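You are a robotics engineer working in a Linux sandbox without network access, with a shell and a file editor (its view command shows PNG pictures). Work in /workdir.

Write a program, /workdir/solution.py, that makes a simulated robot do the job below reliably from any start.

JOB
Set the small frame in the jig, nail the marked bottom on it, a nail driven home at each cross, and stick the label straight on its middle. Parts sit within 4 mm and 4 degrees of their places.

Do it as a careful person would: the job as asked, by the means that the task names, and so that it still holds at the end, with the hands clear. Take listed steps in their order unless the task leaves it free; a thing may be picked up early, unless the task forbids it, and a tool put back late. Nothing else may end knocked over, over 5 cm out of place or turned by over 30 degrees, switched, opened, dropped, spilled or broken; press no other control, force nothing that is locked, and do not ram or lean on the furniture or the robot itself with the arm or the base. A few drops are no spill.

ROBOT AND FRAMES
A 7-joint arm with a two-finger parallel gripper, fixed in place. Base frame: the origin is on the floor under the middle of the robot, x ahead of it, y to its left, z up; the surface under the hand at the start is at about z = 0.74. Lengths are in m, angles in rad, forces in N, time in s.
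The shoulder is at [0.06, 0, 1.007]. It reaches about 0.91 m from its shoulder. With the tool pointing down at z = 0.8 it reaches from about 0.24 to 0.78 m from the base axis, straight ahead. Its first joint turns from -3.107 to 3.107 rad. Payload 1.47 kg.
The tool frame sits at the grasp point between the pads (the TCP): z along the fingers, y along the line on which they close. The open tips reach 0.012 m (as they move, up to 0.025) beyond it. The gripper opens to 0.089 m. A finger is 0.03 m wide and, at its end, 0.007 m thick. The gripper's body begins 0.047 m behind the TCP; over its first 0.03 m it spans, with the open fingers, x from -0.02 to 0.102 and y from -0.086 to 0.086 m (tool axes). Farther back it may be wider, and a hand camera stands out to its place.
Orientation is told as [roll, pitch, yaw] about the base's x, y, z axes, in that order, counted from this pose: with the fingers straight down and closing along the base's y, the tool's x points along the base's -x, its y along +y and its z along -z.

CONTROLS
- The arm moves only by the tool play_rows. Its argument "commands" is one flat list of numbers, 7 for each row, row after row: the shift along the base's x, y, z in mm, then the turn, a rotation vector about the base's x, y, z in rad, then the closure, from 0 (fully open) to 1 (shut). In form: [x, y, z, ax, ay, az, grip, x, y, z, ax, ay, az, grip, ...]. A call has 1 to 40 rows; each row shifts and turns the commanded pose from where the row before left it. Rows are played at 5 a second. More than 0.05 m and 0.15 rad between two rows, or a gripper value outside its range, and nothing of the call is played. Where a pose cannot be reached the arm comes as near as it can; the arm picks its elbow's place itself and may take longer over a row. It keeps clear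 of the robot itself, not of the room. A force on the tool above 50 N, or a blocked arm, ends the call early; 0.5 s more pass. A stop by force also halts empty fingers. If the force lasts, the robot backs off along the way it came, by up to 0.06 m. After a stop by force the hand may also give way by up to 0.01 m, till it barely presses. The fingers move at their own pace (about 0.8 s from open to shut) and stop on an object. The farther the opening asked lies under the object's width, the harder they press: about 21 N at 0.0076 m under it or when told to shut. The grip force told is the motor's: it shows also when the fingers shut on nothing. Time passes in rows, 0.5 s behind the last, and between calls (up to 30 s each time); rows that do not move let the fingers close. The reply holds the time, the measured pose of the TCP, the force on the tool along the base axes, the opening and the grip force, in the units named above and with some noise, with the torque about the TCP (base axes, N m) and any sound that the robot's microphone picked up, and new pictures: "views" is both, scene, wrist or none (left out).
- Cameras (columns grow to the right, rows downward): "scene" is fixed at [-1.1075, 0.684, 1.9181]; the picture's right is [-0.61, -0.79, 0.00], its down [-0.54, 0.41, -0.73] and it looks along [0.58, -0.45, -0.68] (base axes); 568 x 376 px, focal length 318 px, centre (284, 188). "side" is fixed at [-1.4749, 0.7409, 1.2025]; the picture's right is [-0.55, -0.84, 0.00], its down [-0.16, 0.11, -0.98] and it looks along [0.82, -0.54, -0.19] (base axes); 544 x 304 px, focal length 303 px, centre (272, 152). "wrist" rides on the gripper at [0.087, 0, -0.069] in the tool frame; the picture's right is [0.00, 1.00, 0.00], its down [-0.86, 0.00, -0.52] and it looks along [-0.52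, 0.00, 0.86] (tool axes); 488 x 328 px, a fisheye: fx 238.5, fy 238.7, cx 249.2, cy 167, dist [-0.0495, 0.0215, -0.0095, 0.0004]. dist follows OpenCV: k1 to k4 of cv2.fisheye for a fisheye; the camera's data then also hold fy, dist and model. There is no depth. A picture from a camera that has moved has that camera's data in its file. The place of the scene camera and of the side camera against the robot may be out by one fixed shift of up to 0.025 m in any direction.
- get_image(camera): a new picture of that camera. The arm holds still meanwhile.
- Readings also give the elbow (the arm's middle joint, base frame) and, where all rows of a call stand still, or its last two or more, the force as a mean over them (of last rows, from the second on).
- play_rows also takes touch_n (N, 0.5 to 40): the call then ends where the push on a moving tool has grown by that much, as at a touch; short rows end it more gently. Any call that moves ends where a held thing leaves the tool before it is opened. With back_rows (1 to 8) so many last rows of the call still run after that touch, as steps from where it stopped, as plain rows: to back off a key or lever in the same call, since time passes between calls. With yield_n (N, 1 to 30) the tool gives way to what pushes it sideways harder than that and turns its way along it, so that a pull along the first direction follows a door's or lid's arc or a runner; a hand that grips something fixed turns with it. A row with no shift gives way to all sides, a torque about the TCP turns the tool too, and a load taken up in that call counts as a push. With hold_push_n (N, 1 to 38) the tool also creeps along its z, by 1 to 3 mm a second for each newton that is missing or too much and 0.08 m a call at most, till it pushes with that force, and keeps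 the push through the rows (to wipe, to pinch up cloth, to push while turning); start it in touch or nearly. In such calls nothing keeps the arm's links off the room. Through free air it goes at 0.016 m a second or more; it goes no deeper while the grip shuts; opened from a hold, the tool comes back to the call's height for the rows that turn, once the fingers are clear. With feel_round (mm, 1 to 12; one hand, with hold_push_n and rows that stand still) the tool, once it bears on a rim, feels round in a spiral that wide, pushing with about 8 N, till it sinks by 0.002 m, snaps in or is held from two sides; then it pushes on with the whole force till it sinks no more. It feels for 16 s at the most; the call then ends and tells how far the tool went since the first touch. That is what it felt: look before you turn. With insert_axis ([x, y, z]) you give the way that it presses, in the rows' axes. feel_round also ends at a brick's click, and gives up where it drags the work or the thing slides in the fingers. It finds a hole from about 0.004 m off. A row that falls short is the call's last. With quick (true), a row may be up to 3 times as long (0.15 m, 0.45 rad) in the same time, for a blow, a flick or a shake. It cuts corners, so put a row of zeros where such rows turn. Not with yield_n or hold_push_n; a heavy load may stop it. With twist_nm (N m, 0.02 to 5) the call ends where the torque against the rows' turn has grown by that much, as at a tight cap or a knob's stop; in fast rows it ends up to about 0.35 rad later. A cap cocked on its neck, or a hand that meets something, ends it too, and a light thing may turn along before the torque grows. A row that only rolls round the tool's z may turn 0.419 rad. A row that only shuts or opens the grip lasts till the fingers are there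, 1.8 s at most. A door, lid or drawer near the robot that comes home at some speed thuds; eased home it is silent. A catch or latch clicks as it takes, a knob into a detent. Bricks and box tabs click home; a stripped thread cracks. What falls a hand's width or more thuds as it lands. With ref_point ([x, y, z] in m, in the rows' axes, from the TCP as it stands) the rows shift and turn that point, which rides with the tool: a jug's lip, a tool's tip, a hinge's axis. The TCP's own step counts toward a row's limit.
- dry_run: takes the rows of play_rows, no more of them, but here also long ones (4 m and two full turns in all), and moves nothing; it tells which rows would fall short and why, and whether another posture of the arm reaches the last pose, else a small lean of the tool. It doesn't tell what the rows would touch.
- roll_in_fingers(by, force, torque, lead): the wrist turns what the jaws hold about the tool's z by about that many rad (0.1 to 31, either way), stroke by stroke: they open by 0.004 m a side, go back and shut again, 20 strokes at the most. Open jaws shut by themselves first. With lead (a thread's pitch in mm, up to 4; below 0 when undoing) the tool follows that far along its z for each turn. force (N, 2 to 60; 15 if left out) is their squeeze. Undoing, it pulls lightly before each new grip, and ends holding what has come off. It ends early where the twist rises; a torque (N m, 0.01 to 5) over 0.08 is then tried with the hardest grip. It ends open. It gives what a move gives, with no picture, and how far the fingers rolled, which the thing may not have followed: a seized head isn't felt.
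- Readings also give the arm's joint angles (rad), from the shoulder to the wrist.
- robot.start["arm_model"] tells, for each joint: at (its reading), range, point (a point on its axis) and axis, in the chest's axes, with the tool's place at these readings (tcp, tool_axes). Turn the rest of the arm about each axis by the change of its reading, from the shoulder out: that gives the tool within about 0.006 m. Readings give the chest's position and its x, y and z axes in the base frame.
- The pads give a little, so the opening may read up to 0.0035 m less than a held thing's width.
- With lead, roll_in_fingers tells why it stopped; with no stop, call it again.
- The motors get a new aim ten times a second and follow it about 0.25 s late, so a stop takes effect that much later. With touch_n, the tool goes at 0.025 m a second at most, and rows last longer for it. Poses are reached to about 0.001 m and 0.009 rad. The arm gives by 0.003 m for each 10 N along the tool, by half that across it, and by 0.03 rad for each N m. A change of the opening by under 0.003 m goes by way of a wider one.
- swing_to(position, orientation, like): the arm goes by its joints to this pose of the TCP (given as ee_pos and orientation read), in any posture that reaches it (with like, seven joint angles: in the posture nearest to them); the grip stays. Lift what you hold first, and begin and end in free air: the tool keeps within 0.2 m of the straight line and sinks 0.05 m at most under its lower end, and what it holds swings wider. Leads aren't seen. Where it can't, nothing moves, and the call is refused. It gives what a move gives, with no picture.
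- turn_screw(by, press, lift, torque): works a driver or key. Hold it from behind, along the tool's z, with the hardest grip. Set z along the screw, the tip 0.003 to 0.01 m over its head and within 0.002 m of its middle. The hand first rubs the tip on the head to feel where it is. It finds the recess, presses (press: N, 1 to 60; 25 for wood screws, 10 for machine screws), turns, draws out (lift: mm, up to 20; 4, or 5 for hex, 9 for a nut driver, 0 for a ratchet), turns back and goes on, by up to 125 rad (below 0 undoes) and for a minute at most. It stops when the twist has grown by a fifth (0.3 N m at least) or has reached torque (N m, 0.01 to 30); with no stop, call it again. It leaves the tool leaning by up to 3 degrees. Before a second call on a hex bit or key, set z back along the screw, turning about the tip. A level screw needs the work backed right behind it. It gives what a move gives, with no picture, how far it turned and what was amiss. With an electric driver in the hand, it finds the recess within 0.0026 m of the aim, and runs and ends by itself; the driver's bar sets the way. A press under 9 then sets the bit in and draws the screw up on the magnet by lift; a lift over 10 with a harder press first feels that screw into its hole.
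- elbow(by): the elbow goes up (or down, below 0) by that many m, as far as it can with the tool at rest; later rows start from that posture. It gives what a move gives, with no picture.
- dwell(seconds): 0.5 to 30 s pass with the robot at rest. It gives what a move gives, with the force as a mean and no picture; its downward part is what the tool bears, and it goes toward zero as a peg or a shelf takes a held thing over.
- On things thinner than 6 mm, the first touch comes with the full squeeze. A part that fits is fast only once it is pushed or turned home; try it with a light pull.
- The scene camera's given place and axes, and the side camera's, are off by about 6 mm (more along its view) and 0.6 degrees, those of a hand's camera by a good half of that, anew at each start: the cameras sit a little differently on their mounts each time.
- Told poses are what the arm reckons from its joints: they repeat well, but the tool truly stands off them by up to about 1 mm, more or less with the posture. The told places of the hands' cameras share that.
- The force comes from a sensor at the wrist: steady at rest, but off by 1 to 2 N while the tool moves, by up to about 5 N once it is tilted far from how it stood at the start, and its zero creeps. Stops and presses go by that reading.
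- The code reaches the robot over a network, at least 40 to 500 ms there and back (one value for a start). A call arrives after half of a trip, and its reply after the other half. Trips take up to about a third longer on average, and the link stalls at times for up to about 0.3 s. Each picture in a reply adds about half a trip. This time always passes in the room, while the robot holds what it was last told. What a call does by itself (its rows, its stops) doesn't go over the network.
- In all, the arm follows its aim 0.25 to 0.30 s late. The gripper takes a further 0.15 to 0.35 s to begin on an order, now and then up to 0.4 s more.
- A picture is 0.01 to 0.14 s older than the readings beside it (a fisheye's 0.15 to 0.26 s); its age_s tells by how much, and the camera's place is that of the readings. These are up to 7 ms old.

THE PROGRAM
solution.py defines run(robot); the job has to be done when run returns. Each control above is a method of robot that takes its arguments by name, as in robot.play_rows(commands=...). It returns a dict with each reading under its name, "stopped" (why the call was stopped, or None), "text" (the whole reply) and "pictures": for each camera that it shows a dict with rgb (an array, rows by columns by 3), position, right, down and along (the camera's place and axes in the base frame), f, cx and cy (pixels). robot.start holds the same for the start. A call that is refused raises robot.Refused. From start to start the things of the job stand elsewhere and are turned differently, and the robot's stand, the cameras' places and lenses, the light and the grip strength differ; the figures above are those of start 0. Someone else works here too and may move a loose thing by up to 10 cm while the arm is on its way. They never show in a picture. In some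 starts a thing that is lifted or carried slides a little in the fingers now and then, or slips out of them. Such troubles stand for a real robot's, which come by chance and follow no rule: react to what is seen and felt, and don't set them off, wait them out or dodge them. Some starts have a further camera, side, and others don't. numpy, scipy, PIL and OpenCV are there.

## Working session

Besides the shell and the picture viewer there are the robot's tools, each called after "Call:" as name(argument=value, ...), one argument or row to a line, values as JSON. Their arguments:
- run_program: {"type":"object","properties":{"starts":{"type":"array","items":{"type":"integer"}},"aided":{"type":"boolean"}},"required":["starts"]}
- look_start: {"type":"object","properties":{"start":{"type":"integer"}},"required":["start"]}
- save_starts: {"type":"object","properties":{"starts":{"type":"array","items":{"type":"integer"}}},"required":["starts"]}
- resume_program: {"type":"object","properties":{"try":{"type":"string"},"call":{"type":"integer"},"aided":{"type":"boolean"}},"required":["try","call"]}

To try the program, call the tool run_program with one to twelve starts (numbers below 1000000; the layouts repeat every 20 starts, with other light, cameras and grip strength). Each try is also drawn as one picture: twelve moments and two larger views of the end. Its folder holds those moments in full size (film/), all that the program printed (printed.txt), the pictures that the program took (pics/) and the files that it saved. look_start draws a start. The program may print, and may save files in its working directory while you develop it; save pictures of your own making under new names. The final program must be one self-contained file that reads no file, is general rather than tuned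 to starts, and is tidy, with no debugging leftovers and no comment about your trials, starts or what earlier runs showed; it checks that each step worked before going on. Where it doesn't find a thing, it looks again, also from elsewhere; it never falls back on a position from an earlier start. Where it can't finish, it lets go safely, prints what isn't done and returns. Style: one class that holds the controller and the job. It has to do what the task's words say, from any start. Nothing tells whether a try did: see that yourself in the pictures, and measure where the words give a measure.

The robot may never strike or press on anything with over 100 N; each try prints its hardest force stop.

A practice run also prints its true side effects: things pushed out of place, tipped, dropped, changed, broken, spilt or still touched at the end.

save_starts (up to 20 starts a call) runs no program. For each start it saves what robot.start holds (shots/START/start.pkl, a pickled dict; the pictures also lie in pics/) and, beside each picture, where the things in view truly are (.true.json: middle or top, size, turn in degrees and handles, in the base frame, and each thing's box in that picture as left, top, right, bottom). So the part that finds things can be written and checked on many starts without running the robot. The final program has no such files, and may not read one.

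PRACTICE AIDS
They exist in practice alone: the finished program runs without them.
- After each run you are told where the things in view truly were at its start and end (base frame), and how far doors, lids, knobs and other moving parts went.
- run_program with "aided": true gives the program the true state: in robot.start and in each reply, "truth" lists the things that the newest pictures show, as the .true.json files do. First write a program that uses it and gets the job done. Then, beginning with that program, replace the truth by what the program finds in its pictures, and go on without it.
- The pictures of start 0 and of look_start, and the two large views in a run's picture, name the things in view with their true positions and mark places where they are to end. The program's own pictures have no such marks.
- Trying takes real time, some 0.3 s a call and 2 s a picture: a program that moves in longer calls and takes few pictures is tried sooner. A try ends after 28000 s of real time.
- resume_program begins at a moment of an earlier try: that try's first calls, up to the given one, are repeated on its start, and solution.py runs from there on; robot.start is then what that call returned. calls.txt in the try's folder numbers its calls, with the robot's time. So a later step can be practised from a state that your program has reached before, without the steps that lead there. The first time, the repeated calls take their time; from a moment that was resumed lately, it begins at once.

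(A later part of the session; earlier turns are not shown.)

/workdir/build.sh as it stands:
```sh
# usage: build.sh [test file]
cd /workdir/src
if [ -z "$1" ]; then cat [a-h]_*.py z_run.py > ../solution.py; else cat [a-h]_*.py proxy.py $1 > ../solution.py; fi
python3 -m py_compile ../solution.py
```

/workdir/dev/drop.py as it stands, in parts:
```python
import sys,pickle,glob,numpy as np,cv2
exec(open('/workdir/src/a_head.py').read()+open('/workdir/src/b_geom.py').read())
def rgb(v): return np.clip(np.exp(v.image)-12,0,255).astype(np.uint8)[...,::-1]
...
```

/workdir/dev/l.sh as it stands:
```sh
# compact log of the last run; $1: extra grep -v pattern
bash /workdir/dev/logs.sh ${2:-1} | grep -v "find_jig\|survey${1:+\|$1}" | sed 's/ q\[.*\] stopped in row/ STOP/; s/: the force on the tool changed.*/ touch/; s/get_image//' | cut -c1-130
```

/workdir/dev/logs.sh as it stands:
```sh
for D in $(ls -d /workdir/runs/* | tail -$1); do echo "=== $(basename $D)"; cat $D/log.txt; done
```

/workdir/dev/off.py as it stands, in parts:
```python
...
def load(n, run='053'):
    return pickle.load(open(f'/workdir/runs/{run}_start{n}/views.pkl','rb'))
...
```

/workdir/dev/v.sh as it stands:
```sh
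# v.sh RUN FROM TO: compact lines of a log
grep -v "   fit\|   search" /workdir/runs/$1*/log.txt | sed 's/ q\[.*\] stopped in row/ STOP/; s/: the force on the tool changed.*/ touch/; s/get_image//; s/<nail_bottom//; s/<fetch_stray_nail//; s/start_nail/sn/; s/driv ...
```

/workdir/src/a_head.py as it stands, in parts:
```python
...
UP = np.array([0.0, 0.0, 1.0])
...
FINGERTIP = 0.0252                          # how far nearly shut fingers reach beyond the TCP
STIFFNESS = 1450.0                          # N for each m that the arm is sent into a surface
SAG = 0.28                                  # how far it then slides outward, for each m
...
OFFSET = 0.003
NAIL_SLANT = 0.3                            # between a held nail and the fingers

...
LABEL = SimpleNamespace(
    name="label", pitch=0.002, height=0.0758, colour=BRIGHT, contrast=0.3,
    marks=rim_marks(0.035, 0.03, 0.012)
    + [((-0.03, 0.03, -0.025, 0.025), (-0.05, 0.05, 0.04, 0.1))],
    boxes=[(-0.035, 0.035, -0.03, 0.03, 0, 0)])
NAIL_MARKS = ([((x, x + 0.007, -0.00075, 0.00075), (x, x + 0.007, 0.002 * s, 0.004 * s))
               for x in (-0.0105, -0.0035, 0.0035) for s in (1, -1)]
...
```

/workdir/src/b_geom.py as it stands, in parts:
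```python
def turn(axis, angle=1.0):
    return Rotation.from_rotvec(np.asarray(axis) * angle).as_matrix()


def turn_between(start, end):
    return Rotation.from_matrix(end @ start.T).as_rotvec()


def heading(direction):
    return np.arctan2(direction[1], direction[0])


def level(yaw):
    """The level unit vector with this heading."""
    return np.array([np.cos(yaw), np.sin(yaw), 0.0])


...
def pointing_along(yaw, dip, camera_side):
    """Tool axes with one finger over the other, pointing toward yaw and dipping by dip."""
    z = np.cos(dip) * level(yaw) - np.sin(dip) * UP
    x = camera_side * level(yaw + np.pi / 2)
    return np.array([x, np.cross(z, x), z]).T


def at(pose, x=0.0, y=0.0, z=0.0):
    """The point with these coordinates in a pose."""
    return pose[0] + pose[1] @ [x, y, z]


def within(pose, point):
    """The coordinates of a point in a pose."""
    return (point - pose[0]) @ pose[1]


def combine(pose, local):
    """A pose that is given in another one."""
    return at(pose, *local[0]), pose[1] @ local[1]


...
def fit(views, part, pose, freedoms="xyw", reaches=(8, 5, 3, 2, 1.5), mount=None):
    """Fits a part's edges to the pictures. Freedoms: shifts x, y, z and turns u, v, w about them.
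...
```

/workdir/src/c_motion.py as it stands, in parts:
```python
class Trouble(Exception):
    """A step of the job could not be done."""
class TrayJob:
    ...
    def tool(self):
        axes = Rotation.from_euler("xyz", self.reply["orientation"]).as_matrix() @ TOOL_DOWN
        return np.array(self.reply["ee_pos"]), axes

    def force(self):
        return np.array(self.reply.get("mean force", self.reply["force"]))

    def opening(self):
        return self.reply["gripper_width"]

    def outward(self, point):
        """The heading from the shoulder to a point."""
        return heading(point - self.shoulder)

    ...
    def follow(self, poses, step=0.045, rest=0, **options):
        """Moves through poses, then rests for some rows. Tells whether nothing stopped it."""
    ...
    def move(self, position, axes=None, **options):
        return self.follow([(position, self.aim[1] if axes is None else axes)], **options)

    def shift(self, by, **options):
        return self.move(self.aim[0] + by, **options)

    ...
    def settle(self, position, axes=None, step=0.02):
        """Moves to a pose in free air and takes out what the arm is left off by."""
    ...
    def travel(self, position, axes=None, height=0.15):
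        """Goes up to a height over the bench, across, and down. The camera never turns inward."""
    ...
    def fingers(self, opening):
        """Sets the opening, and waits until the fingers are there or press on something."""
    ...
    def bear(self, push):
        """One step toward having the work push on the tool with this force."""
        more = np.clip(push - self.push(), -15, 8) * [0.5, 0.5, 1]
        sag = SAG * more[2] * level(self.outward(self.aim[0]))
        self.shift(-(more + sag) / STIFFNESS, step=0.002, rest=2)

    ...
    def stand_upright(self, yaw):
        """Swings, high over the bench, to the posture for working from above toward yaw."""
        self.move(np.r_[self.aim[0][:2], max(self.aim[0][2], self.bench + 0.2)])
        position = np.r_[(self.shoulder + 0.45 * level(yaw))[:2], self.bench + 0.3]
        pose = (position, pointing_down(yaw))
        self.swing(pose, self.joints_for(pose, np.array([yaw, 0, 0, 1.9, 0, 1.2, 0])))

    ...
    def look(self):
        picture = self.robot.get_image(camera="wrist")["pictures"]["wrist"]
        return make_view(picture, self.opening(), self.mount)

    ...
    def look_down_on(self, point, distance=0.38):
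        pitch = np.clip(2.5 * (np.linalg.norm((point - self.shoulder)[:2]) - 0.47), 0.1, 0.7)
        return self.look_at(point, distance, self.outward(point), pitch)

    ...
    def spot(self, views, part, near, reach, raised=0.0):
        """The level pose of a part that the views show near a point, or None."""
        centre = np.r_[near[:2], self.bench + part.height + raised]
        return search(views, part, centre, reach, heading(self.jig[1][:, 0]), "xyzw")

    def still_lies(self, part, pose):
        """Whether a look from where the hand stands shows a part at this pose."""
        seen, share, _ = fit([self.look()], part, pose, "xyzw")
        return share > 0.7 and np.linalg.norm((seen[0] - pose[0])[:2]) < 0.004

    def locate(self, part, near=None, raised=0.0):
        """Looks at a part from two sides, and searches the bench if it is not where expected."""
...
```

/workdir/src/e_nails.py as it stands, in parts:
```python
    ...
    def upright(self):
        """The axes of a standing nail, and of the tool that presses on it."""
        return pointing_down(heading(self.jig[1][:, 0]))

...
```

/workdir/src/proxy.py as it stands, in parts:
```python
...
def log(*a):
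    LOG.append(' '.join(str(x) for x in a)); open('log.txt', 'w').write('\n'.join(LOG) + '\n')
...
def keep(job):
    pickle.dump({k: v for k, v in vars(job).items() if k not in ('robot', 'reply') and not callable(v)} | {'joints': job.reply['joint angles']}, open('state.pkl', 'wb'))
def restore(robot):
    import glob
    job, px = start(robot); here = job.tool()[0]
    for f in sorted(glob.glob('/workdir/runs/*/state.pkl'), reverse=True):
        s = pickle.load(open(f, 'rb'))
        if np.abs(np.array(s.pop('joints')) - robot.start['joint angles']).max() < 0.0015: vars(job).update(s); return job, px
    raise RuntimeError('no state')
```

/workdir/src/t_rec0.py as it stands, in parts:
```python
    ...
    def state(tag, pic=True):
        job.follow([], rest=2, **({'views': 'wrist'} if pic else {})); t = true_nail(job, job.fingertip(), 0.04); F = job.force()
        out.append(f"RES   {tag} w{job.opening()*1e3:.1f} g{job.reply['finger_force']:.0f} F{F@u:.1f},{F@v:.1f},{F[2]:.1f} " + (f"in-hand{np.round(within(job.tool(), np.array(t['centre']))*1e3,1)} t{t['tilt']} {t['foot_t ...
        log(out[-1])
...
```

```bash
cd /workdir; cut -c1-170 runs/050_start20/log.txt | head -50; cut -c1-170 runs/051_start20/log.txt | head -30; ls runs/050_start20/pics | head -60 | tr '\n' ' '; cat src/t_dry.py; sed -n 1,60p dev/kin.py
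```

```text
in t87.7 T(-0.4,-39.8,12.1) F(-0.7,0.3,0.1) M-0.06 w20.1   L(0.0,0.0,0) yaw-27.0 tilt0 z[0.815, 0.816] Fd(0,53) t0
shut t91.1 T(-0.3,-39.9,11.8) F(-0.5,-0.0,0.2) M-0.08 w0.3   L(-0.5,0.9,4) yaw-27.0 tilt0 z[0.815, 0.824] Fd(0,53) t0
turned t97.6 T(0.0,-23.7,28.7) F(-0.5,-2.3,-0.5) M-0.05 w0.3   L(0.4,5.8,9) yaw-27.0 tilt0 z[0.815, 0.834] Fd(0,53) t0
d10.0 t100.8 T(0.2,-23.7,28.7) F(0.1,-0.3,-2.5) M-0.05 w0.3   L(0.4,5.8,9) yaw-27.0 tilt0 z[0.815, 0.834] Fd(0,53) t0
d11.0 t103.8 T(0.1,-23.7,28.8) F(2.5,0.9,-4.8) M-0.05 w0.3   L(0.4,5.8,9) yaw-27.0 tilt0 z[0.815, 0.834] Fd(0,53) t0
d12.0 t106.8 T(0.0,-23.9,28.8) F(2.4,2.2,-6.5) M0.01 w0.3   L(0.4,5.8,9) yaw-27.0 tilt0 z[0.815, 0.834] Fd(0,53) t0
d12.0 t113.3 T(-0.0,-23.9,29.1) F(1.2,2.2,-7.0) M-0.02 w0.3   L(0.4,5.8,9) yaw-27.0 tilt0 z[0.815, 0.834] Fd(0,53) t0
d12.0 t119.7 T(0.2,-24.2,29.2) F(-0.3,1.8,-6.8) M-0.02 w0.3   L(0.4,5.8,9) yaw-27.0 tilt0 z[0.815, 0.834] Fd(0,53) t0
d12.0 t126.1 T(0.3,-24.3,29.4) F(0.3,1.8,-6.5) M-0.12 w0.3   L(0.4,5.8,9) yaw-27.0 tilt0 z[0.815, 0.834] Fd(0,53) t0
d12.0 t132.6 T(0.2,-24.4,29.5) F(-0.5,1.3,-6.0) M-0.12 w0.3   L(0.4,5.8,9) yaw-27.0 tilt0 z[0.815, 0.834] Fd(0,53) t0
d13.0 t135.6 T(0.2,-24.5,29.6) F(0.4,3.0,-7.3) M-0.08 w0.3   L(0.4,5.8,9) yaw-27.0 tilt0 z[0.815, 0.834] Fd(0,53) t0
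d13.0 t142.2 T(0.1,-24.4,30.0) F(0.0,2.2,-7.5) M0.01 w0.3   L(0.4,5.8,9) yaw-27.0 tilt0 z[0.815, 0.835] Fd(0,53) t0
d13.0 t148.6 T(0.1,-25.4,32.3) F(-0.3,0.0,-0.8) M0.06 w0.3   L(-0.0,4.5,10) yaw-27.0 tilt8 z[0.815, 0.837] Fd(0,53) t0
d14.0 t151.6 T(0.1,-25.2,33.6) F(-0.3,0.1,0.3) M-0.03 w0.3   L(-0.0,4.5,11) yaw-27.0 tilt11 z[0.815, 0.838] Fd(0,53) t0
d15.0 t154.6 T(0.1,-26.4,34.5) F(-0.5,-0.1,0.2) M-0.01 w0.3   L(0.4,3.6,11) yaw-27.0 tilt14 z[0.815, 0.839] Fd(0,53) t0
d16.0 t157.7 T(0.2,-26.4,34.5) F(-0.3,-0.1,0.3) M-0.02 w0.3   L(0.4,3.6,11) yaw-27.0 tilt14 z[0.815, 0.839] Fd(0,53) t0
up t161.3 T(0.1,-56.8,102.0) F(0.1,-0.1,0.1) M0.02 w0.3   L(0.2,-29.1,72) yaw-27.0 tilt27 z[0.869, 0.907] Fd(0,53) t0
up t166.0 T(0.1,-56.8,102.0) F(-0.0,-0.2,0.2) M0.04 w0.3   L(-0.2,-30.4,69) yaw-27.0 tilt38 z[0.863, 0.906] Fd(0,53) t0
over t170.4 T(-358.2,-65.7,113.0) F(-0.0,-0.4,0.2) M-0.01 w0.3   L(-352.5,-48.3,73) yaw-45.0 tilt67 z[0.861, 0.917] Fd(0,53) t0
above t175.1 T(0.1,0.7,73.0) F(-0.1,-0.4,0.3) M0.04 w0.3   L(0.1,24.8,37) yaw-47.0 tilt48 z[0.817, 0.865] Fd(298,208) t0
ph1.15 t177.7 T(-0.0,1.1,67.0) F(-0.3,-0.6,0.4) M0.04 w0.3   L(-0.6,24.0,30) yaw-47.0 tilt51 z[0.809, 0.859] Fd(298,208) t0
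ph0.9 t180.5 T(0.3,-8.0,61.9) F(0.2,-0.1,0.2) M-0.01 w0.3   L(-0.4,14.1,25) yaw-47.0 tilt52 z[0.804, 0.854] Fd(298,208) t0
ph0.6 t183.3 T(-0.1,-16.2,53.2) F(-0.0,-0.0,0.3) M-0.02 w0.3   L(-0.3,9.9,21) yaw-47.0 tilt42 z[0.804, 0.845] Fd(298,208) t0
ph0.3 t186.2 T(0.5,-20.7,42.2) F(-0.0,-0.2,0.8) M-0.07 w0.3   L(-0.2,8.5,15) yaw-47.0 tilt28 z[0.804, 0.834] Fd(298,208) t0
ph0.1 t188.8 T(-0.0,-23.4,34.8) F(0.0,-0.5,0.5) M0.04 w0.3   L(-0.2,7.1,11) yaw-47.0 tilt12 z[0.804, 0.827] Fd(298,208) t0
touch t193.5 T(-0.1,-23.2,30.3) F(-0.2,-0.3,0.1) M-0.01 w0.3   L(-0.2,7.1,9) yaw-47.0 tilt0 z[0.804, 0.823] Fd(298,208) t0
open6 t196.6 T(-0.0,-23.3,30.3) F(-0.2,-0.3,0.1) M0.04 w5.3   L(-0.1,5.7,9) yaw-47.0 tilt0 z[0.804, 0.822] Fd(298,208) t0
open10 t199.6 T(-0.0,-23.3,30.3) F(-0.2,-0.2,-0.0) M-0.01 w9.9   L(-0.1,4.2,8) yaw-47.0 tilt0 z[0.804, 0.821] Fd(298,208) t0
back0.004 t202.1 T(0.4,-24.5,34.1) F(-0.6,-0.1,0.1) M-0.01 w9.9   L(-0.1,4.2,9) yaw-47.0 tilt0 z[0.804, 0.821] Fd(298,208) t0
back0.008 t204.5 T(0.8,-26.2,37.3) F(0.2,-0.6,0.1) M0.06 w9.9   L(-0.1,4.2,9) yaw-47.0 tilt0 z[0.804, 0.821] Fd(298,208) t0
back0.012 t207.0 T(0.2,-28.3,41.1) F(-0.0,-0.2,0.2) M0.04 w9.9   L(0.0,0.0,1) yaw-47.0 tilt0 z[0.804, 0.805] Fd(298,208) t0
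back0.02 t209.8 T(0.4,-31.8,47.7) F(-0.2,-0.7,0.3) M0.06 w9.9   L(0.0,0.0,1) yaw-47.0 tilt0 z[0.804, 0.805] Fd(298,208) t0
back0.04 t214.0 T(0.9,-39.2,67.2) F(-0.1,0.2,0.1) M-0.06 w9.9   L(0.0,0.0,1) yaw-47.0 tilt0 z[0.804, 0.805] Fd(298,208) t0
wait t220.7 T(0.9,-39.2,67.2) F(-0.2,-0.1,0.1) M0.04 w9.9   L(0.0,0.0,1) yaw-47.0 tilt0 z[0.804, 0.805] Fd(298,208) t0
063_wrist.json 063_wrist.png 069_wrist.json 069_wrist.png 072_wrist.json 072_wrist.png 079_wrist.json 079_wrist.png 081_wrist.json 081_wrist.png 084_wrist.json 084_wrist.png 086_wrist.json 086_wrist.png 089_wrist.json 089_wrist.png 092_wrist.json 092_wrist.png 095_wrist.json 095_wrist.png 098_wrist.json 098_wrist.png 101_wrist.json 101_wrist.png 103_wrist.json 103_wrist.png 106_wrist.json 106_wrist.png 108_wrist.json 108_wrist.png 111_wrist.json 111_wrist.png 113_wrist.json 113_wrist.png 116_wrist.json 116_wrist.png 117_wrist.json 117_wrist.png 120_wrist.json 120_wrist.png 121_wrist.json 121_wrist.png 122_scene.json 122_scene.png def run(robot):
    job = TrayJob(robot)
    tr = true_layout(job, robot); J = job.jig; B = (np.array(tr['marked bottom']['centre']), J[1]); yaw = heading(J[1][:, 1])
    def P(pose, y, z, d, skew=0, side=1): return (np.r_[at(pose, 0, y)[:2], z], pointing_along(yaw, d, side) @ turn([0, 1, 0], skew))
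    def dry(poses):
        rows = []; p, R = job.aim
        for q, S in poses: rows += [*(1000 * (q - p)), *turn_between(R, S), 0]; p, R = q, S
        t = robot.dry_run(commands=[float(x) for x in rows])['text']
        return 'ok' if 'every' in t else t.split('(')[0].split(':')[1].replace('row', '').replace(' ', '')[:4]
    az = job.outward(B[0])
    for name, like in (('flip', [az + 0.2, 0.7, 0, 1.6, -2, 1.07, 1.0]), ('nat', [az + 0.5, 0.5, -0.5, 2.0, -0.2, -0.5, -0.5])):
        job.stand_upright(az)
        p = P(B, -0.13, 1.0, 0.5)
        try: job.swing(p, np.array(like))
        except robot.Refused as e: log(name, 'refused', e); continue
        log(name, np.round(job.reply['joint angles'], 2))
        for b in (0.13, 0.5):
            pick = [P(B, -0.11, 0.79, max(b, 0.3)), P(B, -0.065, 0.79, max(b, 0.3)), P(B, -0.065, 0.81, b), P(B, -0.065, 0.9, b)]
            log('  pick', b, [(c, dry(pick + [P(J, -0.08, 0.92, c), P(J, -0.08, 0.803, c), P(J, -0.11, 0.803, c), P(J, -0.11, 0.9, c)])) for c in (0.15, 0.3, 0.5, 0.7, 0.9, 1.1)])
import numpy as np, pickle
from scipy.spatial.transform import Rotation as Rot
class Arm:
    def __init__(s,start):
        m=start['arm_model']; s.at=np.array(m['at']); s.rng=np.array(m['range'])
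        C=np.array(start['chest axes']).T; c=np.array(start['chest position'])
        s.pt=np.array(m['point'])@C.T+c; s.ax=np.array(m['axis'])@C.T; s.ax/=np.linalg.norm(s.ax,axis=1)[:,None]
        s.tcp=C@np.array(m['tcp'])+c; s.Rt=C@np.array(m['tool_axes']).T
    def fk(s,q):
        R=np.eye(3); t=np.zeros(3); pts=[];axs=[]
        for i in range(7):
            pts.append(R@s.pt[i]+t); axs.append(R@s.ax[i])
            Ri=Rot.from_rotvec(s.ax[i]*(q[i]-s.at[i])).as_matrix()
            t=t+R@(s.pt[i]-Ri@s.pt[i]); R=R@Ri
        return R@s.tcp+t,R@s.Rt,np.array(pts),np.array(axs)
    def ik(s,p,R,q0,qp=None,it=100,w=None):
        q=np.array(q0,float)
        for k in range(it):
            pp,RR,pts,axs=s.fk(q)
            e=np.r_[p-pp,0.3*Rot.from_matrix(R@RR.T).as_rotvec()]
            J=np.vstack([np.cross(axs,pp-pts).T,0.3*axs.T])
            Ji=J.T@np.linalg.inv(J@J.T+1e-4*np.eye(6))
            dq=Ji@e
            if qp is not None and k<it-10: dq+=0.3*(np.eye(7)-Ji@J)@((qp-q)*(1 if w is None else w))
            n=np.abs(dq).max(); dq*=min(1,0.3/max(n,1e-9))
            q=np.clip(q+dq,s.rng[:,0],s.rng[:,1])
        return q,np.linalg.norm(e)
if __name__=='__main__':
    np.set_printoptions(precision=4,suppress=True)
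    for i in [0,8]:
        a=Arm(pickle.load(open(f'/workdir/shots/{i}/start.pkl','rb')))
        p,R,pts,axs=a.fk(np.zeros(7)); print(p,R,pts,axs,sep='\n')
    import json
    for i in range(20):
        seen={}
        for c in ['scene','side','wrist']:
            for t in json.load(open(f'/workdir/shots/{i}/pics/000_{c}.true.json'))['things']: seen[t['name']]=t
        a=np.radians(seen['marked bottom']['yaw']); u=np.array([np.cos(a),np.sin(a)]); v=np.array([-np.sin(a),np.cos(a)])
        b=np.array(seen['marked bottom']['centre'][:2])
        s=f"{i:2d} {seen['marked bottom']['yaw']} bottom {b@u:.3f} {b@v:.3f} |"
        for n in ['small frame','paper label','peen hammer','leaflet']:
            if n in seen:
                c=np.array(seen[n]['centre'][:2])-b; s+=f" {n.split()[-1]} {c@u:.3f} {c@v:.3f} {(seen[n]['yaw']-np.degrees(a)+90)%180-90:.0f} |"
        print(s)
```

View /workdir/runs/050_start20/film.png

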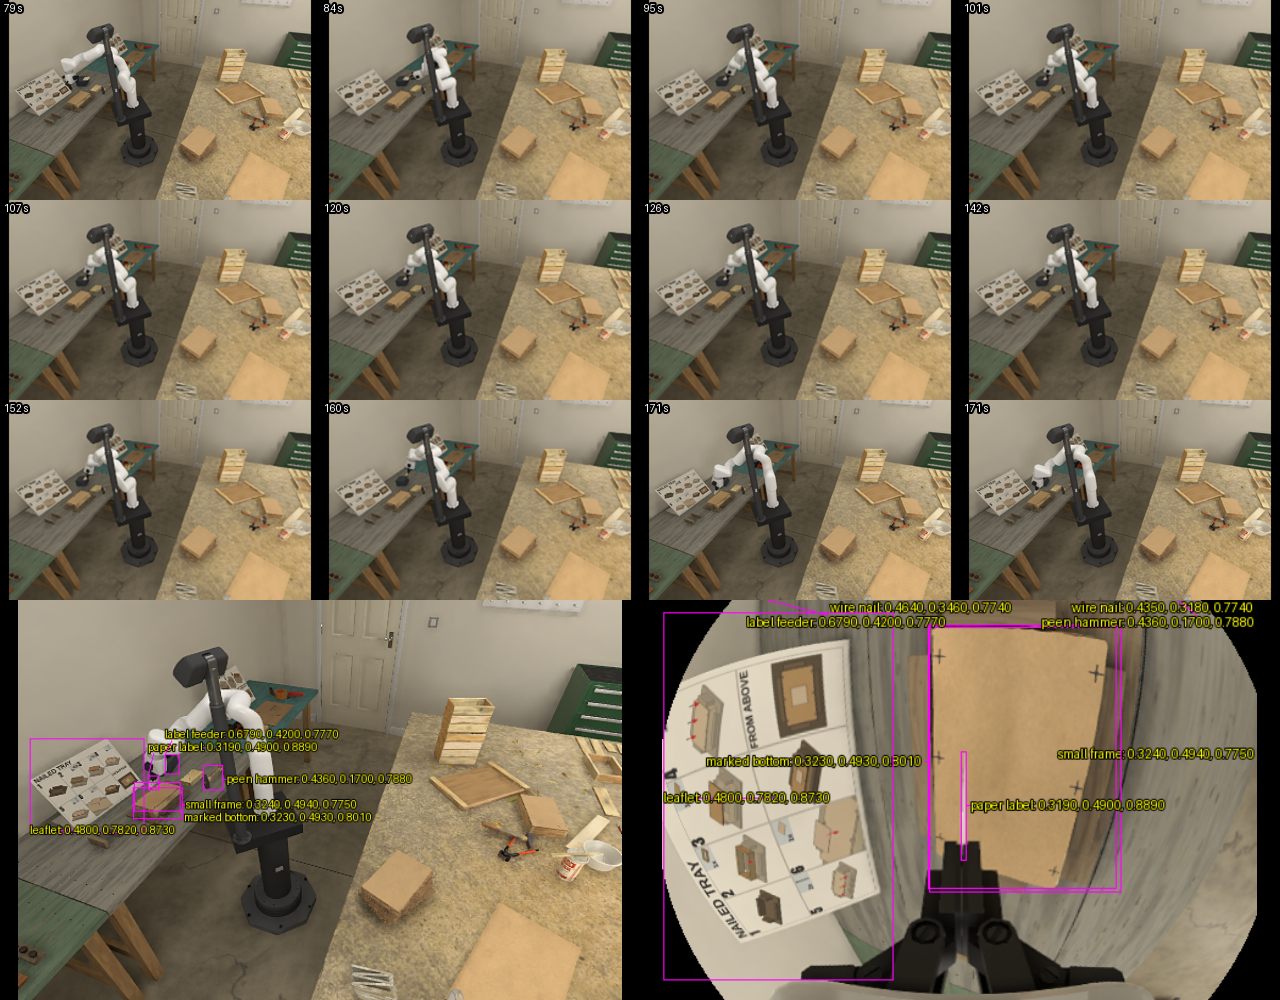

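```bash
cd /workdir; ls runs/051_start20/pics | grep png | tr '\n' ' '; cat dev/mont.py; python3 - <<'E'
import glob
from PIL import Image
fs=sorted(glob.glob('/workdir/runs/051_start20/pics/*wrist.png'))
fs=fs[-14:]
sel=[fs[i] for i in (0,1,2,3,4,5,6,8,11)]
W=Image.new('RGB',(488*3,328*3))
for i,f in enumerate(sel): W.paste(Image.open(f),((i%3)*488,(i//3)*328))
W.save('/workdir/dev/o.png'); print([f[-13:] for f in sel])
E
```

```text
123_scene.png 125_wrist.png 127_wrist.png 129_wrist.png 132_wrist.png 134_wrist.png 136_wrist.png 139_wrist.png 141_wrist.png 143_wrist.png 145_wrist.png 148_wrist.png 150_wrist.png 152_wrist.png 154_wrist.png 156_wrist.png import sys,pickle,numpy as np,cv2
def load(f):
    if f.endswith('.pkl'):
        r=pickle.load(open(f,'rb')); p=r['pictures']; 
        return cv2.cvtColor(np.ascontiguousarray((p.get('wrist') or list(p.values())[0])['rgb']),cv2.COLOR_RGB2BGR)
    return cv2.imread(f)
out=sys.argv[1]; cols=int(sys.argv[2]); sc=float(sys.argv[3]); fs=sys.argv[4:]
ims=[cv2.resize(load(f),None,fx=sc,fy=sc,interpolation=cv2.INTER_CUBIC) for f in fs]
h=max(a.shape[0] for a in ims);w=max(a.shape[1] for a in ims)
M=np.zeros((h*((len(ims)+cols-1)//cols),w*cols,3),np.uint8)
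for k,a in enumerate(ims):
    cv2.putText(a,fs[k].split('/')[-1],(2,12),0,0.45,(0,255,255),1)
    M[k//cols*h:k//cols*h+a.shape[0],k%cols*w:k%cols*w+a.shape[1]]=a
cv2.imwrite(out,M)
['127_wrist.png', '129_wrist.png', '132_wrist.png', '134_wrist.png', '136_wrist.png', '139_wrist.png', '141_wrist.png', '145_wrist.png', '152_wrist.png']
```

View /workdir/dev/o.png

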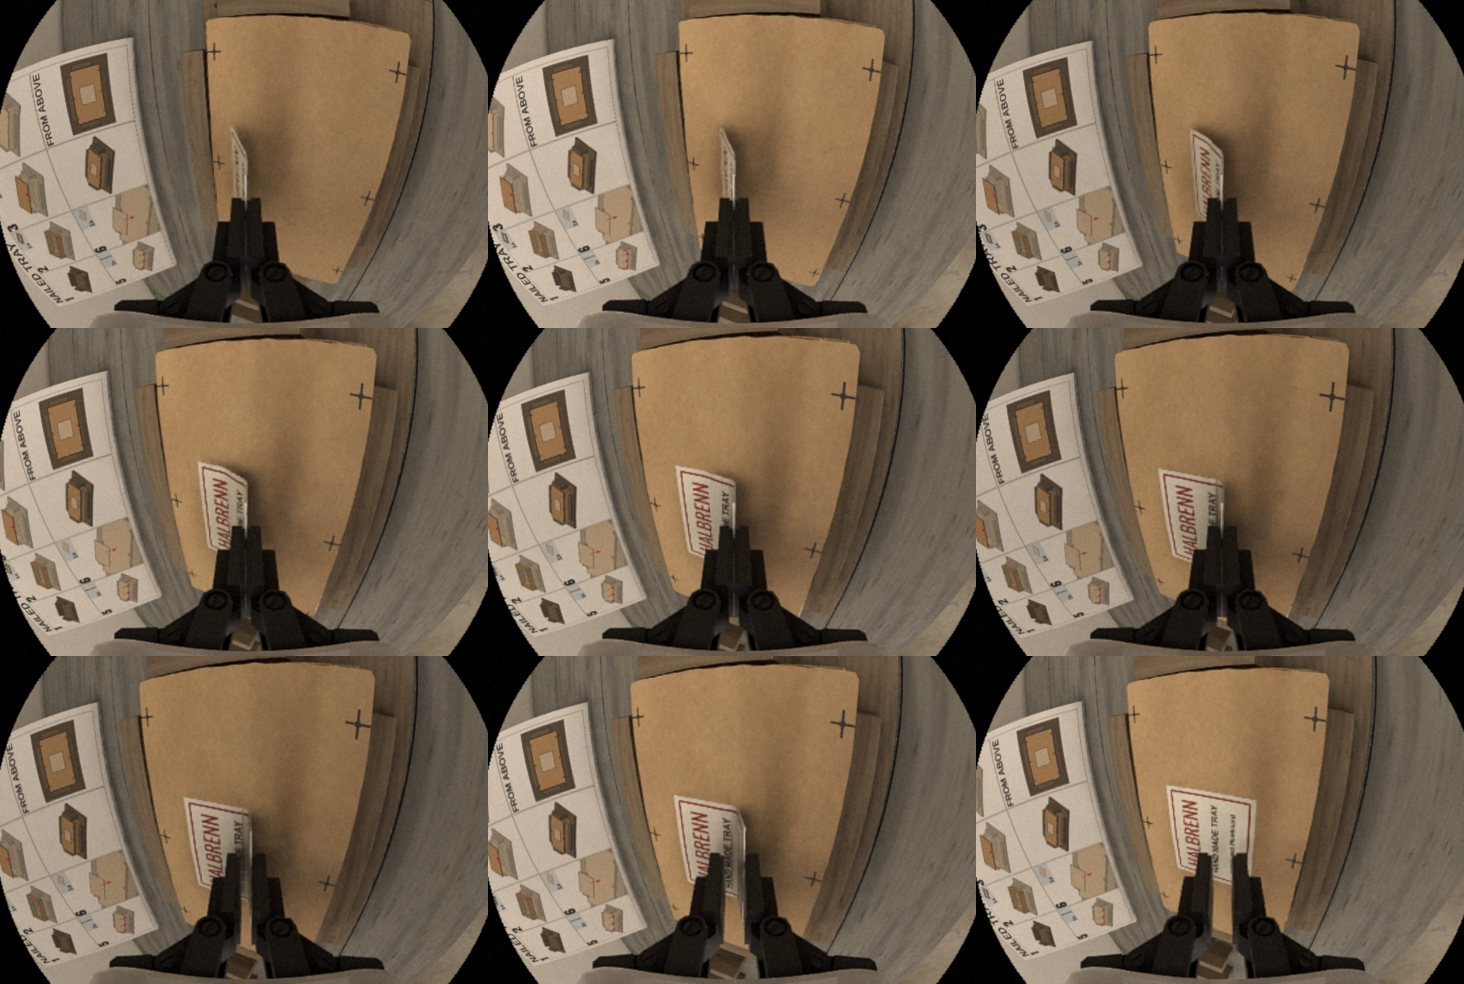

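```bash
cd /workdir/src; cat > f_label.py <<'E'

    # The label

    def stick_label(self):
        label = None
        for _ in range(4):
            label = self.find_label(label)
            side = self.peel_label(label)
            if side is not None:
                self.lay_label(side)
                return self.press_label()
        raise Trouble("the label does not come off the feeder")

    def find_label(self, last):
        self.stand_upright(self.outward(self.aim[0]))
        self.fingers(0)
        rough = last or self.spot(self.overview, LABEL, self.jig[0], 0.55)
        position, axes = self.locate(LABEL, rough and rough[0])
        return np.r_[position[:2], self.bench + LABEL.height], turn(UP, heading(axes[:, 0]))

    @staticmethod
    def pinching(label, dip, side, fold=0.0):
        """The tool's pose with the label's near third between the fingertips.

        The rest of the label is folded up about its far edge by this angle.
        """
        axes = pointing_along(heading(label[1][:, 1]), dip, side)
        crease = at(label, 0, 0.03 - 0.04 * np.cos(fold), 0.04 * np.sin(fold) - 0.0005)
        return crease - (FINGERTIP + 0.007) * axes[:, 2], axes

    def peel_label(self, label):
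        """Bends up the label's free end and pulls steadily. Returns the camera's side, or None."""
        away = label[1][:, 1]
        side = -1 if np.sin(heading(away) - self.outward(label[0])) > 0 else 1
        self.fingers(0.026)
        position, axes = self.pinching(label, PEEL_DIP, side)
        self.travel(position - 0.03 * away + 0.05 * UP, axes, height=0.18)
        self.unloaded = self.force()
        if not self.still_lies(LABEL, label):
            return None
        position, axes = self.pinching(label, 0.55, side)
        self.move(position - 0.03 * away + 0.04 * UP, axes, step=0.02)
        self.settle(position - 0.03 * away)
        if self.move(position, step=0.005, touch_n=3):
            self.settle(position)
            self.fingers(0)
        if self.holds_label():
            self.follow([self.pinching(label, dip, side) for dip in np.linspace(0.7, PEEL_DIP, 4)],
                        step=0.005, rest=3)
            start, axes = self.tool()
            for _ in range(120):
                if not self.holds_label() or np.linalg.norm(self.tool()[0] - start) > 0.008:
                    break
                self.bear(7 * axes[:, 2])
            else:
                self.fingers(0.026)
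        if not self.holds_label():
            self.fingers(0.026)
        self.shift(0.04 * UP - 0.03 * away, step=0.01, rest=2)
        return side if self.holds_label() else None

    def holds_label(self):
        return 0.00015 < self.opening() < 0.001

    def lay_label(self, side):
        """Sets the label's far edge on the bottom, lets the rest down, and draws the fingers off."""
        target = self.bottom
        position, axes = self.pinching(target, PEEL_DIP, side, PEEL_DIP)
        self.travel(position + 0.01 * UP, axes, height=0.185)
        self.settle(position + 0.006 * UP)
        if not self.holds_label():
            raise Trouble("the label fell from the fingers")
        self.follow([self.pinching(target, PEEL_DIP, side, fold) for fold in np.linspace(PEEL_DIP, 0, 6)],
                    step=0.003, rest=3)
        self.label_test(side)
        self.fingers(0.01)
        self.shift(-0.025 * axes[:, 2], step=0.002)

    def press_label(self):
        """Presses each part of the label down with the fingertips, and checks where it sticks."""
        self.travel(at(self.bottom, z=FINGERTIP + 0.012), self.upright(), height=0.1)
        self.fingers(0)
        self.unloaded = self.force()
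        for x in (0, 0.024, -0.024):
            for y in (0.02, 0, -0.02):
                above = at(self.bottom, x, y, FINGERTIP + 0.005)
                self.move(above, step=0.01, rest=1)
                depth = 12 / STIFFNESS
                self.shift(-(0.005 + depth) * UP - SAG * depth * level(self.outward(above)), step=0.004, rest=4)
                self.move(above, step=0.005)
        self.travel(at(self.bottom, z=0.1))
E
python3 - <<'E'
import re
p='/workdir/src/a_head.py'; s=open(p).read()
s=s.replace("NAIL_SLANT = 0.3 ","PEEL_DIP = 1.15\nNAIL_SLANT = 0.3 ")
s=s.replace("NAIL_MARKS = (","LABEL_FAR_PART = SimpleNamespace(name='far part', boxes=[(-0.035, 0.035, -0.01, 0.03, 0, 0)])\nNAIL_MARKS = (")
open(p,'w').write(s)
E
cat > t_label.py <<'E'
def lab(job, px, tag):
    job.follow([], rest=2, views='wrist')
    t = [t for t in job.reply.get('truth', []) if t['name'] == 'paper label']
    if t: t = t[0]; log('RES', tag, np.round(within(job.bottom, np.array(t['centre'])) * 1e3, 1), f"y{t['yaw'] - np.degrees(heading(job.bottom[1][:, 0])):.1f} t{t['tilt']}", t['foot_top_z'], np.round(job.force() @ job.jig[1], 1), job.opening())
def run(robot):
    job, px = restore(robot)
    def label_test(side):
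        lab(job, px, 'down'); keep(job)
        for d, w in (((0.005, 0, 0), 0), ((0, -0.005, 0), 0), ((0, 0.004, 0), 0.08), ((0, 0, 0), 0)):
            job.move(*job.pinching(combine(job.bottom, (np.array(d), turn(UP, w))), PEEL_DIP, side), step=0.002, rest=2)
            lab(job, px, f'moved {d} {w}')
            r = fit([job.look()], LABEL_FAR_PART, job.bottom, 'xyw', (12, 8, 5, 3, 2, 1.5)); log('RES   seen', np.round(within(job.bottom, r[0][0]) * 1e3, 1), np.degrees(turn_between(job.bottom[1], r[0][1])[2]), r[1])
    job.label_test = label_test
    try: job.stick_label()
    except Trouble as e: log('RES TROUBLE', e)
    lab(job, px, 'end')
    job.look_down_on(job.jig[0], 0.2)
E
cd ..; bash build.sh t_label.py
```

```text
(no output)
```

Call:
resume_program(
  try="070_start12",
  call=128,
  aided=true,
)

```text
start 12: the program ran to its end; ended at 390 s after 103 calls; force stops 0; side effects: none; picture: runs/087_start12/film.png
truly, at the start (base frame, m): small frame middle [0.187, 0.601, 0.763], turned 165.0 degrees; marked bottom middle [0.296, 0.748, 0.788], turned -45.0 degrees; paper label middle [0.751, 0.422, 0.816], turned -72.0 degrees
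truly, at the end (base frame, m): small frame middle [0.466, 0.494, 0.775], turned 135.0 degrees; marked bottom middle [0.465, 0.495, 0.801], turned -45.0 degrees; wire nail middle [0.577, 0.318, 0.774], turned -45.0 degrees; wire nail middle [0.606, 0.288, 0.774], turned -45.0 degrees; wire nail middle [0.636, 0.258, 0.774], turned -45.0 degrees; wire nail middle [0.605, 0.346, 0.774], turned -45.0 degrees; wire nail middle [0.635, 0.316, 0.774], turned -45.0 degrees; wire nail middle [0.664, 0.287, 0.774], turned -45.0 degrees; paper label middle [0.467, 0.497, 0.804], turned -45.0 degrees; peen hammer middle [0.577, 0.17, 0.788], turned -45.0 degrees; leaflet middle [0.567, 0.747, 0.873], turned -50.0 degrees; label feeder middle [0.801, 0.438, 0.777], turned -72.0 degrees
```

```bash
cd /workdir; bash dev/l.sh | cut -c1-150 | awk 'NR<45 || /RES/ || NR%6==0' | head -110
```

```text
=== 087_start12
1 stand_upright<find_label t222 T(279.1,-54.3,939.4) F(-0.1,0.1,-0.8) w0.0 g23
2 stand_upright<find_label t224 T(220.8,-214.9,1039.7) F(-0.1,-0.0,0.3) w0.0 g23 q[ 0.3  -0.1   0.12  1.94  0.01  1.3  -0.01] 
3 find_label<stick_label t225 T(220.9,-214.4,1039.5) F(0.2,0.3,0.0) w0.0 g22
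4 find_label<stick_label t226 T(220.9,-214.4,1039.6) F(0.2,0.3,-0.0) w0.0 g23
   fit label (251.1,148.7,817.9) y-27.4 t0.0 share 0.62 
   search label (251.1,148.7,817.9) y-27.4 t0.0
5 locate<find_label t230 T(173.9,52.9,915.8) F(1.0,1.5,1.1) w0.0 g22
6 locate<find_label   | frame(0.7,0.4,775.0) y180 t0 | bottom(-0.0,-0.3,801.0) y0 t0 | label(253.0,151.2,816.0) y-27 t0
7 locate<find_label t232 T(276.3,29.3,915.4) F(1.0,0.7,1.1) w0.0 g23
8 locate<find_label   | frame(0.7,0.4,775.0) y180 t0 | bottom(-0.0,-0.3,801.0) y0 t0 | label(253.0,151.2,816.0) y-27 t0
   fit label (252.3,150.9,817.8) y-27.4 t0.0 share 0.98 
   search label (252.3,150.9,817.8) y-27.4 t0.0
   fit label (252.4,150.9,817.3) y-27.2 t2.1 share 0.94 
9 peel_label<stick_label t234 T(276.1,29.3,915.4) F(0.6,0.7,1.3) w25.9 g0
10 peel_label<stick_label t235 T(276.2,29.4,915.4) F(0.6,0.7,1.3) w25.9 g0
11 peel_label<stick_label t238 T(227.1,104.4,894.4) F(0.2,0.7,0.8) w25.9 g0
12 still_lies<peel_label   | frame(0.7,0.4,775.0) y180 t0 | bottom(-0.0,-0.3,801.0) y0 t0 | label(253.0,151.2,816.0) y-27 t0
   fit label (250.5,150.7,818.0) y-27.4 t0.0 share 0.99 
13 peel_label<stick_label t241 T(223.7,90.9,872.6) F(1.5,0.5,1.7) w25.9 g0
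14 peel_label<stick_label t244 T(221.4,92.0,833.0) F(1.4,0.5,1.8) w25.9 g0
15 peel_label<stick_label t245 T(221.6,90.5,831.2) F(1.4,0.5,1.8) w25.9 g0
16 peel_label<stick_label t247 T(235.1,117.5,831.9) F(1.1,1.1,1.8) w25.9 g0
17 peel_label<stick_label t248 T(235.3,117.2,831.5) F(1.5,0.7,1.8) w25.9 g0
18 peel_label<stick_label t250 T(234.9,117.7,832.6) F(1.3,0.3,2.8) w0.4 g24
19 peel_label<stick_label t251 T(235.0,117.6,832.5) F(1.4,0.2,4.4) w0.4 g23
20 peel_label<stick_label t254 T(241.1,130.3,845.8) F(-0.6,1.3,3.9) w0.4 g24
21 peel_label<stick_label t256 T(241.1,130.3,845.8) F(0.7,4.7,-2.4) w0.4 g24
22 peel_label<stick_label t257 T(241.7,131.3,847.2) F(0.8,0.9,-8.0) w0.4 g24
23 peel_label<stick_label t259 T(241.2,130.8,846.6) F(1.7,1.7,-10.0) w0.4 g24
24 peel_label<stick_label t260 T(240.8,130.4,846.2) F(2.2,2.5,-7.6) w0.4 g24
25 peel_label<stick_label t262 T(240.6,130.2,846.2) F(2.4,3.9,-5.4) w0.4 g23
26 peel_label<stick_label t263 T(240.7,130.3,846.3) F(0.9,2.4,-2.7) w0.4 g23
27 peel_label<stick_label t264 T(240.7,130.3,846.3) F(0.8,4.7,-3.3) w0.4 g24
28 peel_label<stick_label t266 T(240.8,130.3,846.5) F(1.0,3.8,-5.0) w0.4 g24
29 peel_label<stick_label t267 T(240.8,130.3,846.5) F(0.9,3.6,-4.9) w0.4 g24
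30 peel_label<stick_label t268 T(240.8,130.3,846.6) F(1.0,3.2,-5.2) w0.4 g24
31 peel_label<stick_label t270 T(240.9,130.3,846.7) F(2.1,0.5,-7.5) w0.4 g24
32 peel_label<stick_label t271 T(240.6,130.2,846.7) F(1.6,2.5,-8.2) w0.4 g23
33 peel_label<stick_label t272 T(240.5,130.1,846.7) F(1.8,2.9,-7.1) w0.4 g23
34 peel_label<stick_label t274 T(240.5,129.9,846.7) F(2.1,5.0,-6.4) w0.4 g24
35 peel_label<stick_label t275 T(240.5,129.2,847.3) F(0.2,0.6,-0.0) w0.4 g24
36 peel_label<stick_label t276 T(240.7,129.1,846.7) F(0.8,3.1,-4.1) w0.4 g24
37 peel_label<stick_label t278 T(240.7,129.1,846.7) F(1.5,2.6,-6.7) w0.4 g24
41 peel_label<stick_label t283 T(240.5,128.6,847.0) F(1.5,3.3,-5.6) w0.4 g24
47 peel_label<stick_label t291 T(240.4,128.7,847.3) F(1.0,4.5,-5.6) w0.4 g24
53 lay_label<stick_label t307 T(-1.2,-21.5,836.4) F(0.5,-0.1,5.8) w0.4 g23
RES down [-0.3  8.  10.8] y0.1 t0 [0.804, 0.823] [0.5 0.  5.6] 0.0004
RES moved (0.005, 0, 0) 0 [1.8 8.7 9.8] y0.1 t0 [0.804, 0.823] [-2.3 -0.2  6.1] 0.0004
57 label_test<lay_label   | frame(0.7,0.4,775.0) y180 t0 | bottom(2.1,0.4,801.0) y0 t0 | label(1.4,9.6,813.0) y0 t0
RES   seen [5.2 0.8 0. ] 0.030627226712142953 0.8157894736842105
RES moved (0, -0.005, 0) 0 [1.8 4.4 9.8] y0.1 t0 [0.804, 0.823] [1.2 2.8 5.5] 0.0004
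60 label_test<lay_label   | frame(0.7,0.4,775.0) y180 t0 | bottom(1.4,-3.1,801.0) y0 t0 | label(1.4,5.3,813.0) y0 t0
RES   seen [ 4.9 -2.8  0. ] -0.5093153062922856 0.868421052631579
RES moved (0, 0.004, 0) 0.08 [ 0.4  7.3 10.8] y2.1 t0 [0.804, 0.823] [ -0.1 -10.7  10.8] 0.0013
63 label_test<lay_label   | frame(0.7,0.4,775.0) y180 t0 | bottom(0.7,-1.0,801.0) y2 t0 | label(-0.1,8.2,814.0) y2 t0
RES   seen [ 3.7 -0.3  0. ] 1.3690936289668387 0.8108108108108109
RES moved (0, 0, 0) 0 [-0.3  8.   9.8] y0.1 t0 [0.804, 0.823] [0.6 0.7 6.1] 0.0004
66 label_test<lay_label   | frame(0.7,0.4,775.0) y180 t0 | bottom(-0.0,-0.3,801.0) y0 t0 | label(-0.8,8.9,813.0) y0 t0
RES   seen [2.7 0.8 0. ] 0.005974926604868277 0.8157894736842105
70 press_label<stick_label t334 T(-0.8,0.9,840.2) F(0.4,0.2,-0.1) w10.1 g0
76 press_label<stick_label t343 T(-1.1,0.5,833.2) F(0.2,0.1,0.2) w0.0 g23
82 press_label<stick_label t353 T(23.2,20.1,833.0) F(0.1,0.1,-0.1) w0.0 g22
88 press_label<stick_label t363 T(23.0,-19.5,833.4) F(0.3,0.4,0.2) w0.0 g23
94 press_label<stick_label t374 T(-24.8,0.5,833.1) F(0.1,0.3,0.0) w0.0 g22
100 press_label<stick_label t385 T(-0.7,0.9,903.9) F(0.3,0.3,0.3) w0.0 g22
RES end [-0.3  2.3  0.9] y0.1 t0 [0.804, 0.805] [0.4 0.  0.1] 0.0
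```

```bash
cd /workdir; bash dev/v.sh 086 104 126 120; bash dev/v.sh 086 268 284 120; python3 - <<'E'
import pickle,numpy as np
s=pickle.load(open('/workdir/runs/086_start260/state.pkl','rb')); print(s['bottom'][0])
E
```

```text
104 dh t337 T(-80.7,58.2,831.6) F(0.7,-0.8,40.8) w0.0 g16 n(-81.5,54.3,794.0)t7z0.781
105 dh t338 T(-80.5,57.8,831.2) F(-0.7,0.7,40.3) w0.0 g16 n(-81.5,54.3,794.0)t7z0.781
106 dh t339 T(-80.6,58.0,830.8) F(0.4,-0.8,40.9) w0.0 g16 n(-81.5,54.3,794.0)t7z0.78
107 dh t340 T(-80.6,57.9,830.2) F(0.5,-0.7,40.6) w0.0 g17 n(-81.5,54.3,793.0)t7z0.78
108 dh t341 T(-80.6,57.7,829.9) F(0.1,1.1,39.2) w0.0 g16 n(-81.5,54.3,793.0)t7z0.78
109 dh t342 T(-80.4,57.7,829.7) F(-0.7,1.2,40.0) w0.0 g16 n(-81.5,54.3,793.0)t7z0.779
110 dh t344 T(-80.5,57.9,829.3) F(0.8,-1.1,41.1) w0.0 g16 n(-81.5,54.3,792.0)t7z0.779
111 dh t345 T(-80.5,57.7,829.3) F(-0.8,1.2,39.4) w0.0 g16 n(-81.5,54.3,792.0)t6z0.779
112 dh t346 T(-80.4,57.8,829.2) F(-0.3,-0.9,41.1) w0.0 g16 n(-81.5,54.3,792.0)t6z0.779
113 dh t347 T(-80.5,57.9,829.2) F(0.9,-1.4,41.6) w0.0 g16 n(-81.5,54.3,792.0)t6z0.779
114 dh t348 T(-80.5,57.7,829.2) F(-0.9,1.7,39.3) w0.0 g16 n(-81.5,54.3,792.0)t6z0.779
115 dh t350 T(-80.5,57.9,829.3) F(-0.8,1.6,27.7) w0.0 g16 n(-81.5,54.3,792.0)t5z0.779
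116 dh t353 T(-80.7,57.9,829.5) F(-0.8,2.4,16.5) w0.0 g16 n(-81.5,54.3,792.0)t5z0.779
117 dh t355 T(-80.7,57.9,829.9) F(-0.8,2.5,5.3) w0.0 g17 n(-80.8,53.6,792.0)t5z0.779
118 dh t356 T(-79.7,55.5,854.7) F(-0.4,0.0,-0.3) w0.0 g17
119 dh t357 T(-83.0,54.1,858.5) F(-0.5,-0.1,-0.3) w0.0 g16
120 dh t358 T(-80.3,54.1,858.4) F(-0.4,-0.1,-0.3) w0.0 g16
121 touch<dh t362 T(-81.3,54.6,830.2) F(-0.4,-0.1,0.5) w0.0 g16 STOP 17 touch
122 touch<dh t363 T(-81.4,54.7,830.3) F(-0.3,-0.2,0.2) w0.0 g16 n(-80.8,53.6,792.0)t5z0.779
123 dh t364 T(-80.7,52.9,848.9) F(-0.2,-0.4,-0.6) w0.0 g16 n(-80.8,53.6,792.0)t5z0.779
124 nail_bottom t365 T(-81.0,54.0,850.4) F(-0.4,-0.2,-0.2) w0.0 g16
RES dh 64 calls t365 -> True w0.0 g16 None
125 take_nail t366 T(-81.0,54.0,850.4) F(-0.5,-0.2,-0.2) w12.1 g0
126 take_nail t367 T(-81.0,54.0,850.4) F(-0.5,-0.2,-0.2) w12.1 g0
268 dh t558 T(1.7,58.9,829.9) F(-0.5,0.4,40.1) w0.0 g16 n(-9.4,23.1,805.0)t88z0.802 n(1.9,55.6,793.0)t6z0.78
269 dh t559 T(1.7,58.7,829.6) F(-0.5,0.5,39.9) w0.0 g16 n(-9.4,23.1,805.0)t88z0.802 n(1.9,55.6,792.0)t6z0.779
270 dh t560 T(1.8,58.8,829.3) F(-0.4,0.6,39.9) w0.0 g16 n(-9.4,23.1,806.0)t88z0.803 n(1.9,55.6,792.0)t6z0.779
271 dh t561 T(1.7,58.7,829.3) F(-0.1,-0.7,41.9) w0.0 g16 n(-9.4,23.1,805.0)t88z0.802 n(1.9,55.6,792.0)t6z0.779
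272 dh t562 T(1.9,58.6,829.3) F(-1.5,0.6,40.2) w0.0 g16 n(-9.4,23.1,805.0)t88z0.802 n(1.9,55.6,792.0)t5z0.779
273 dh t564 T(1.8,58.8,829.2) F(-0.1,-1.2,40.8) w0.0 g16 n(-9.4,23.1,805.0)t88z0.802 n(1.9,55.6,792.0)t5z0.779
274 dh t565 T(1.8,58.7,829.3) F(-0.4,0.1,40.3) w0.0 g16 n(-9.4,23.1,805.0)t88z0.802 n(1.9,55.6,792.0)t5z0.779
275 dh t567 T(1.7,58.6,829.3) F(-1.3,3.3,27.5) w0.0 g16 n(-9.4,23.1,805.0)t88z0.802 n(2.6,54.9,792.0)t5z0.779
276 dh t569 T(1.6,58.8,829.6) F(-1.4,3.3,16.1) w0.0 g16 n(-9.4,23.1,805.0)t88z0.802 n(2.6,54.9,792.0)t4z0.779
277 dh t571 T(1.7,58.3,829.9) F(-1.4,2.5,4.7) w0.0 g16 n(-9.4,21.6,805.0)t88z0.802 n(2.6,54.9,792.0)t4z0.779
278 dh t573 T(2.3,56.4,855.0) F(-0.3,0.1,-0.5) w0.0 g16
279 dh t575 T(0.3,54.5,858.1) F(-0.6,0.1,-0.4) w0.0 g17
280 touch<dh t579 T(0.3,54.1,830.3) F(-0.5,0.1,0.6) w0.0 g16 STOP 17 touch
281 touch<dh t580 T(0.2,54.1,830.3) F(-0.5,0.1,0.2) w0.0 g16 n(-9.4,21.6,805.0)t88z0.802 n(2.6,54.9,792.0)t4z0.779
282 dh t580 T(0.1,53.7,850.0) F(-0.6,0.0,-0.2) w0.0 g16 n(-9.4,21.6,805.0)t88z0.802 n(2.6,54.9,792.0)t5z0.779
283 nail_bottom t581 T(0.0,53.7,849.8) F(-0.6,0.2,-0.4) w0.0 g17 n(-9.4,21.6,805.0)t88z0.802
RES dh 62 calls t581 -> True w0.0 g17 None
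284 take_nail t582 T(0.0,53.7,849.8) F(-0.6,0.2,-0.4) w12.1 g0 n(-9.4,21.6,805.0)t88z0.802
[0.32416402 0.4944213  0.8037    ]
```

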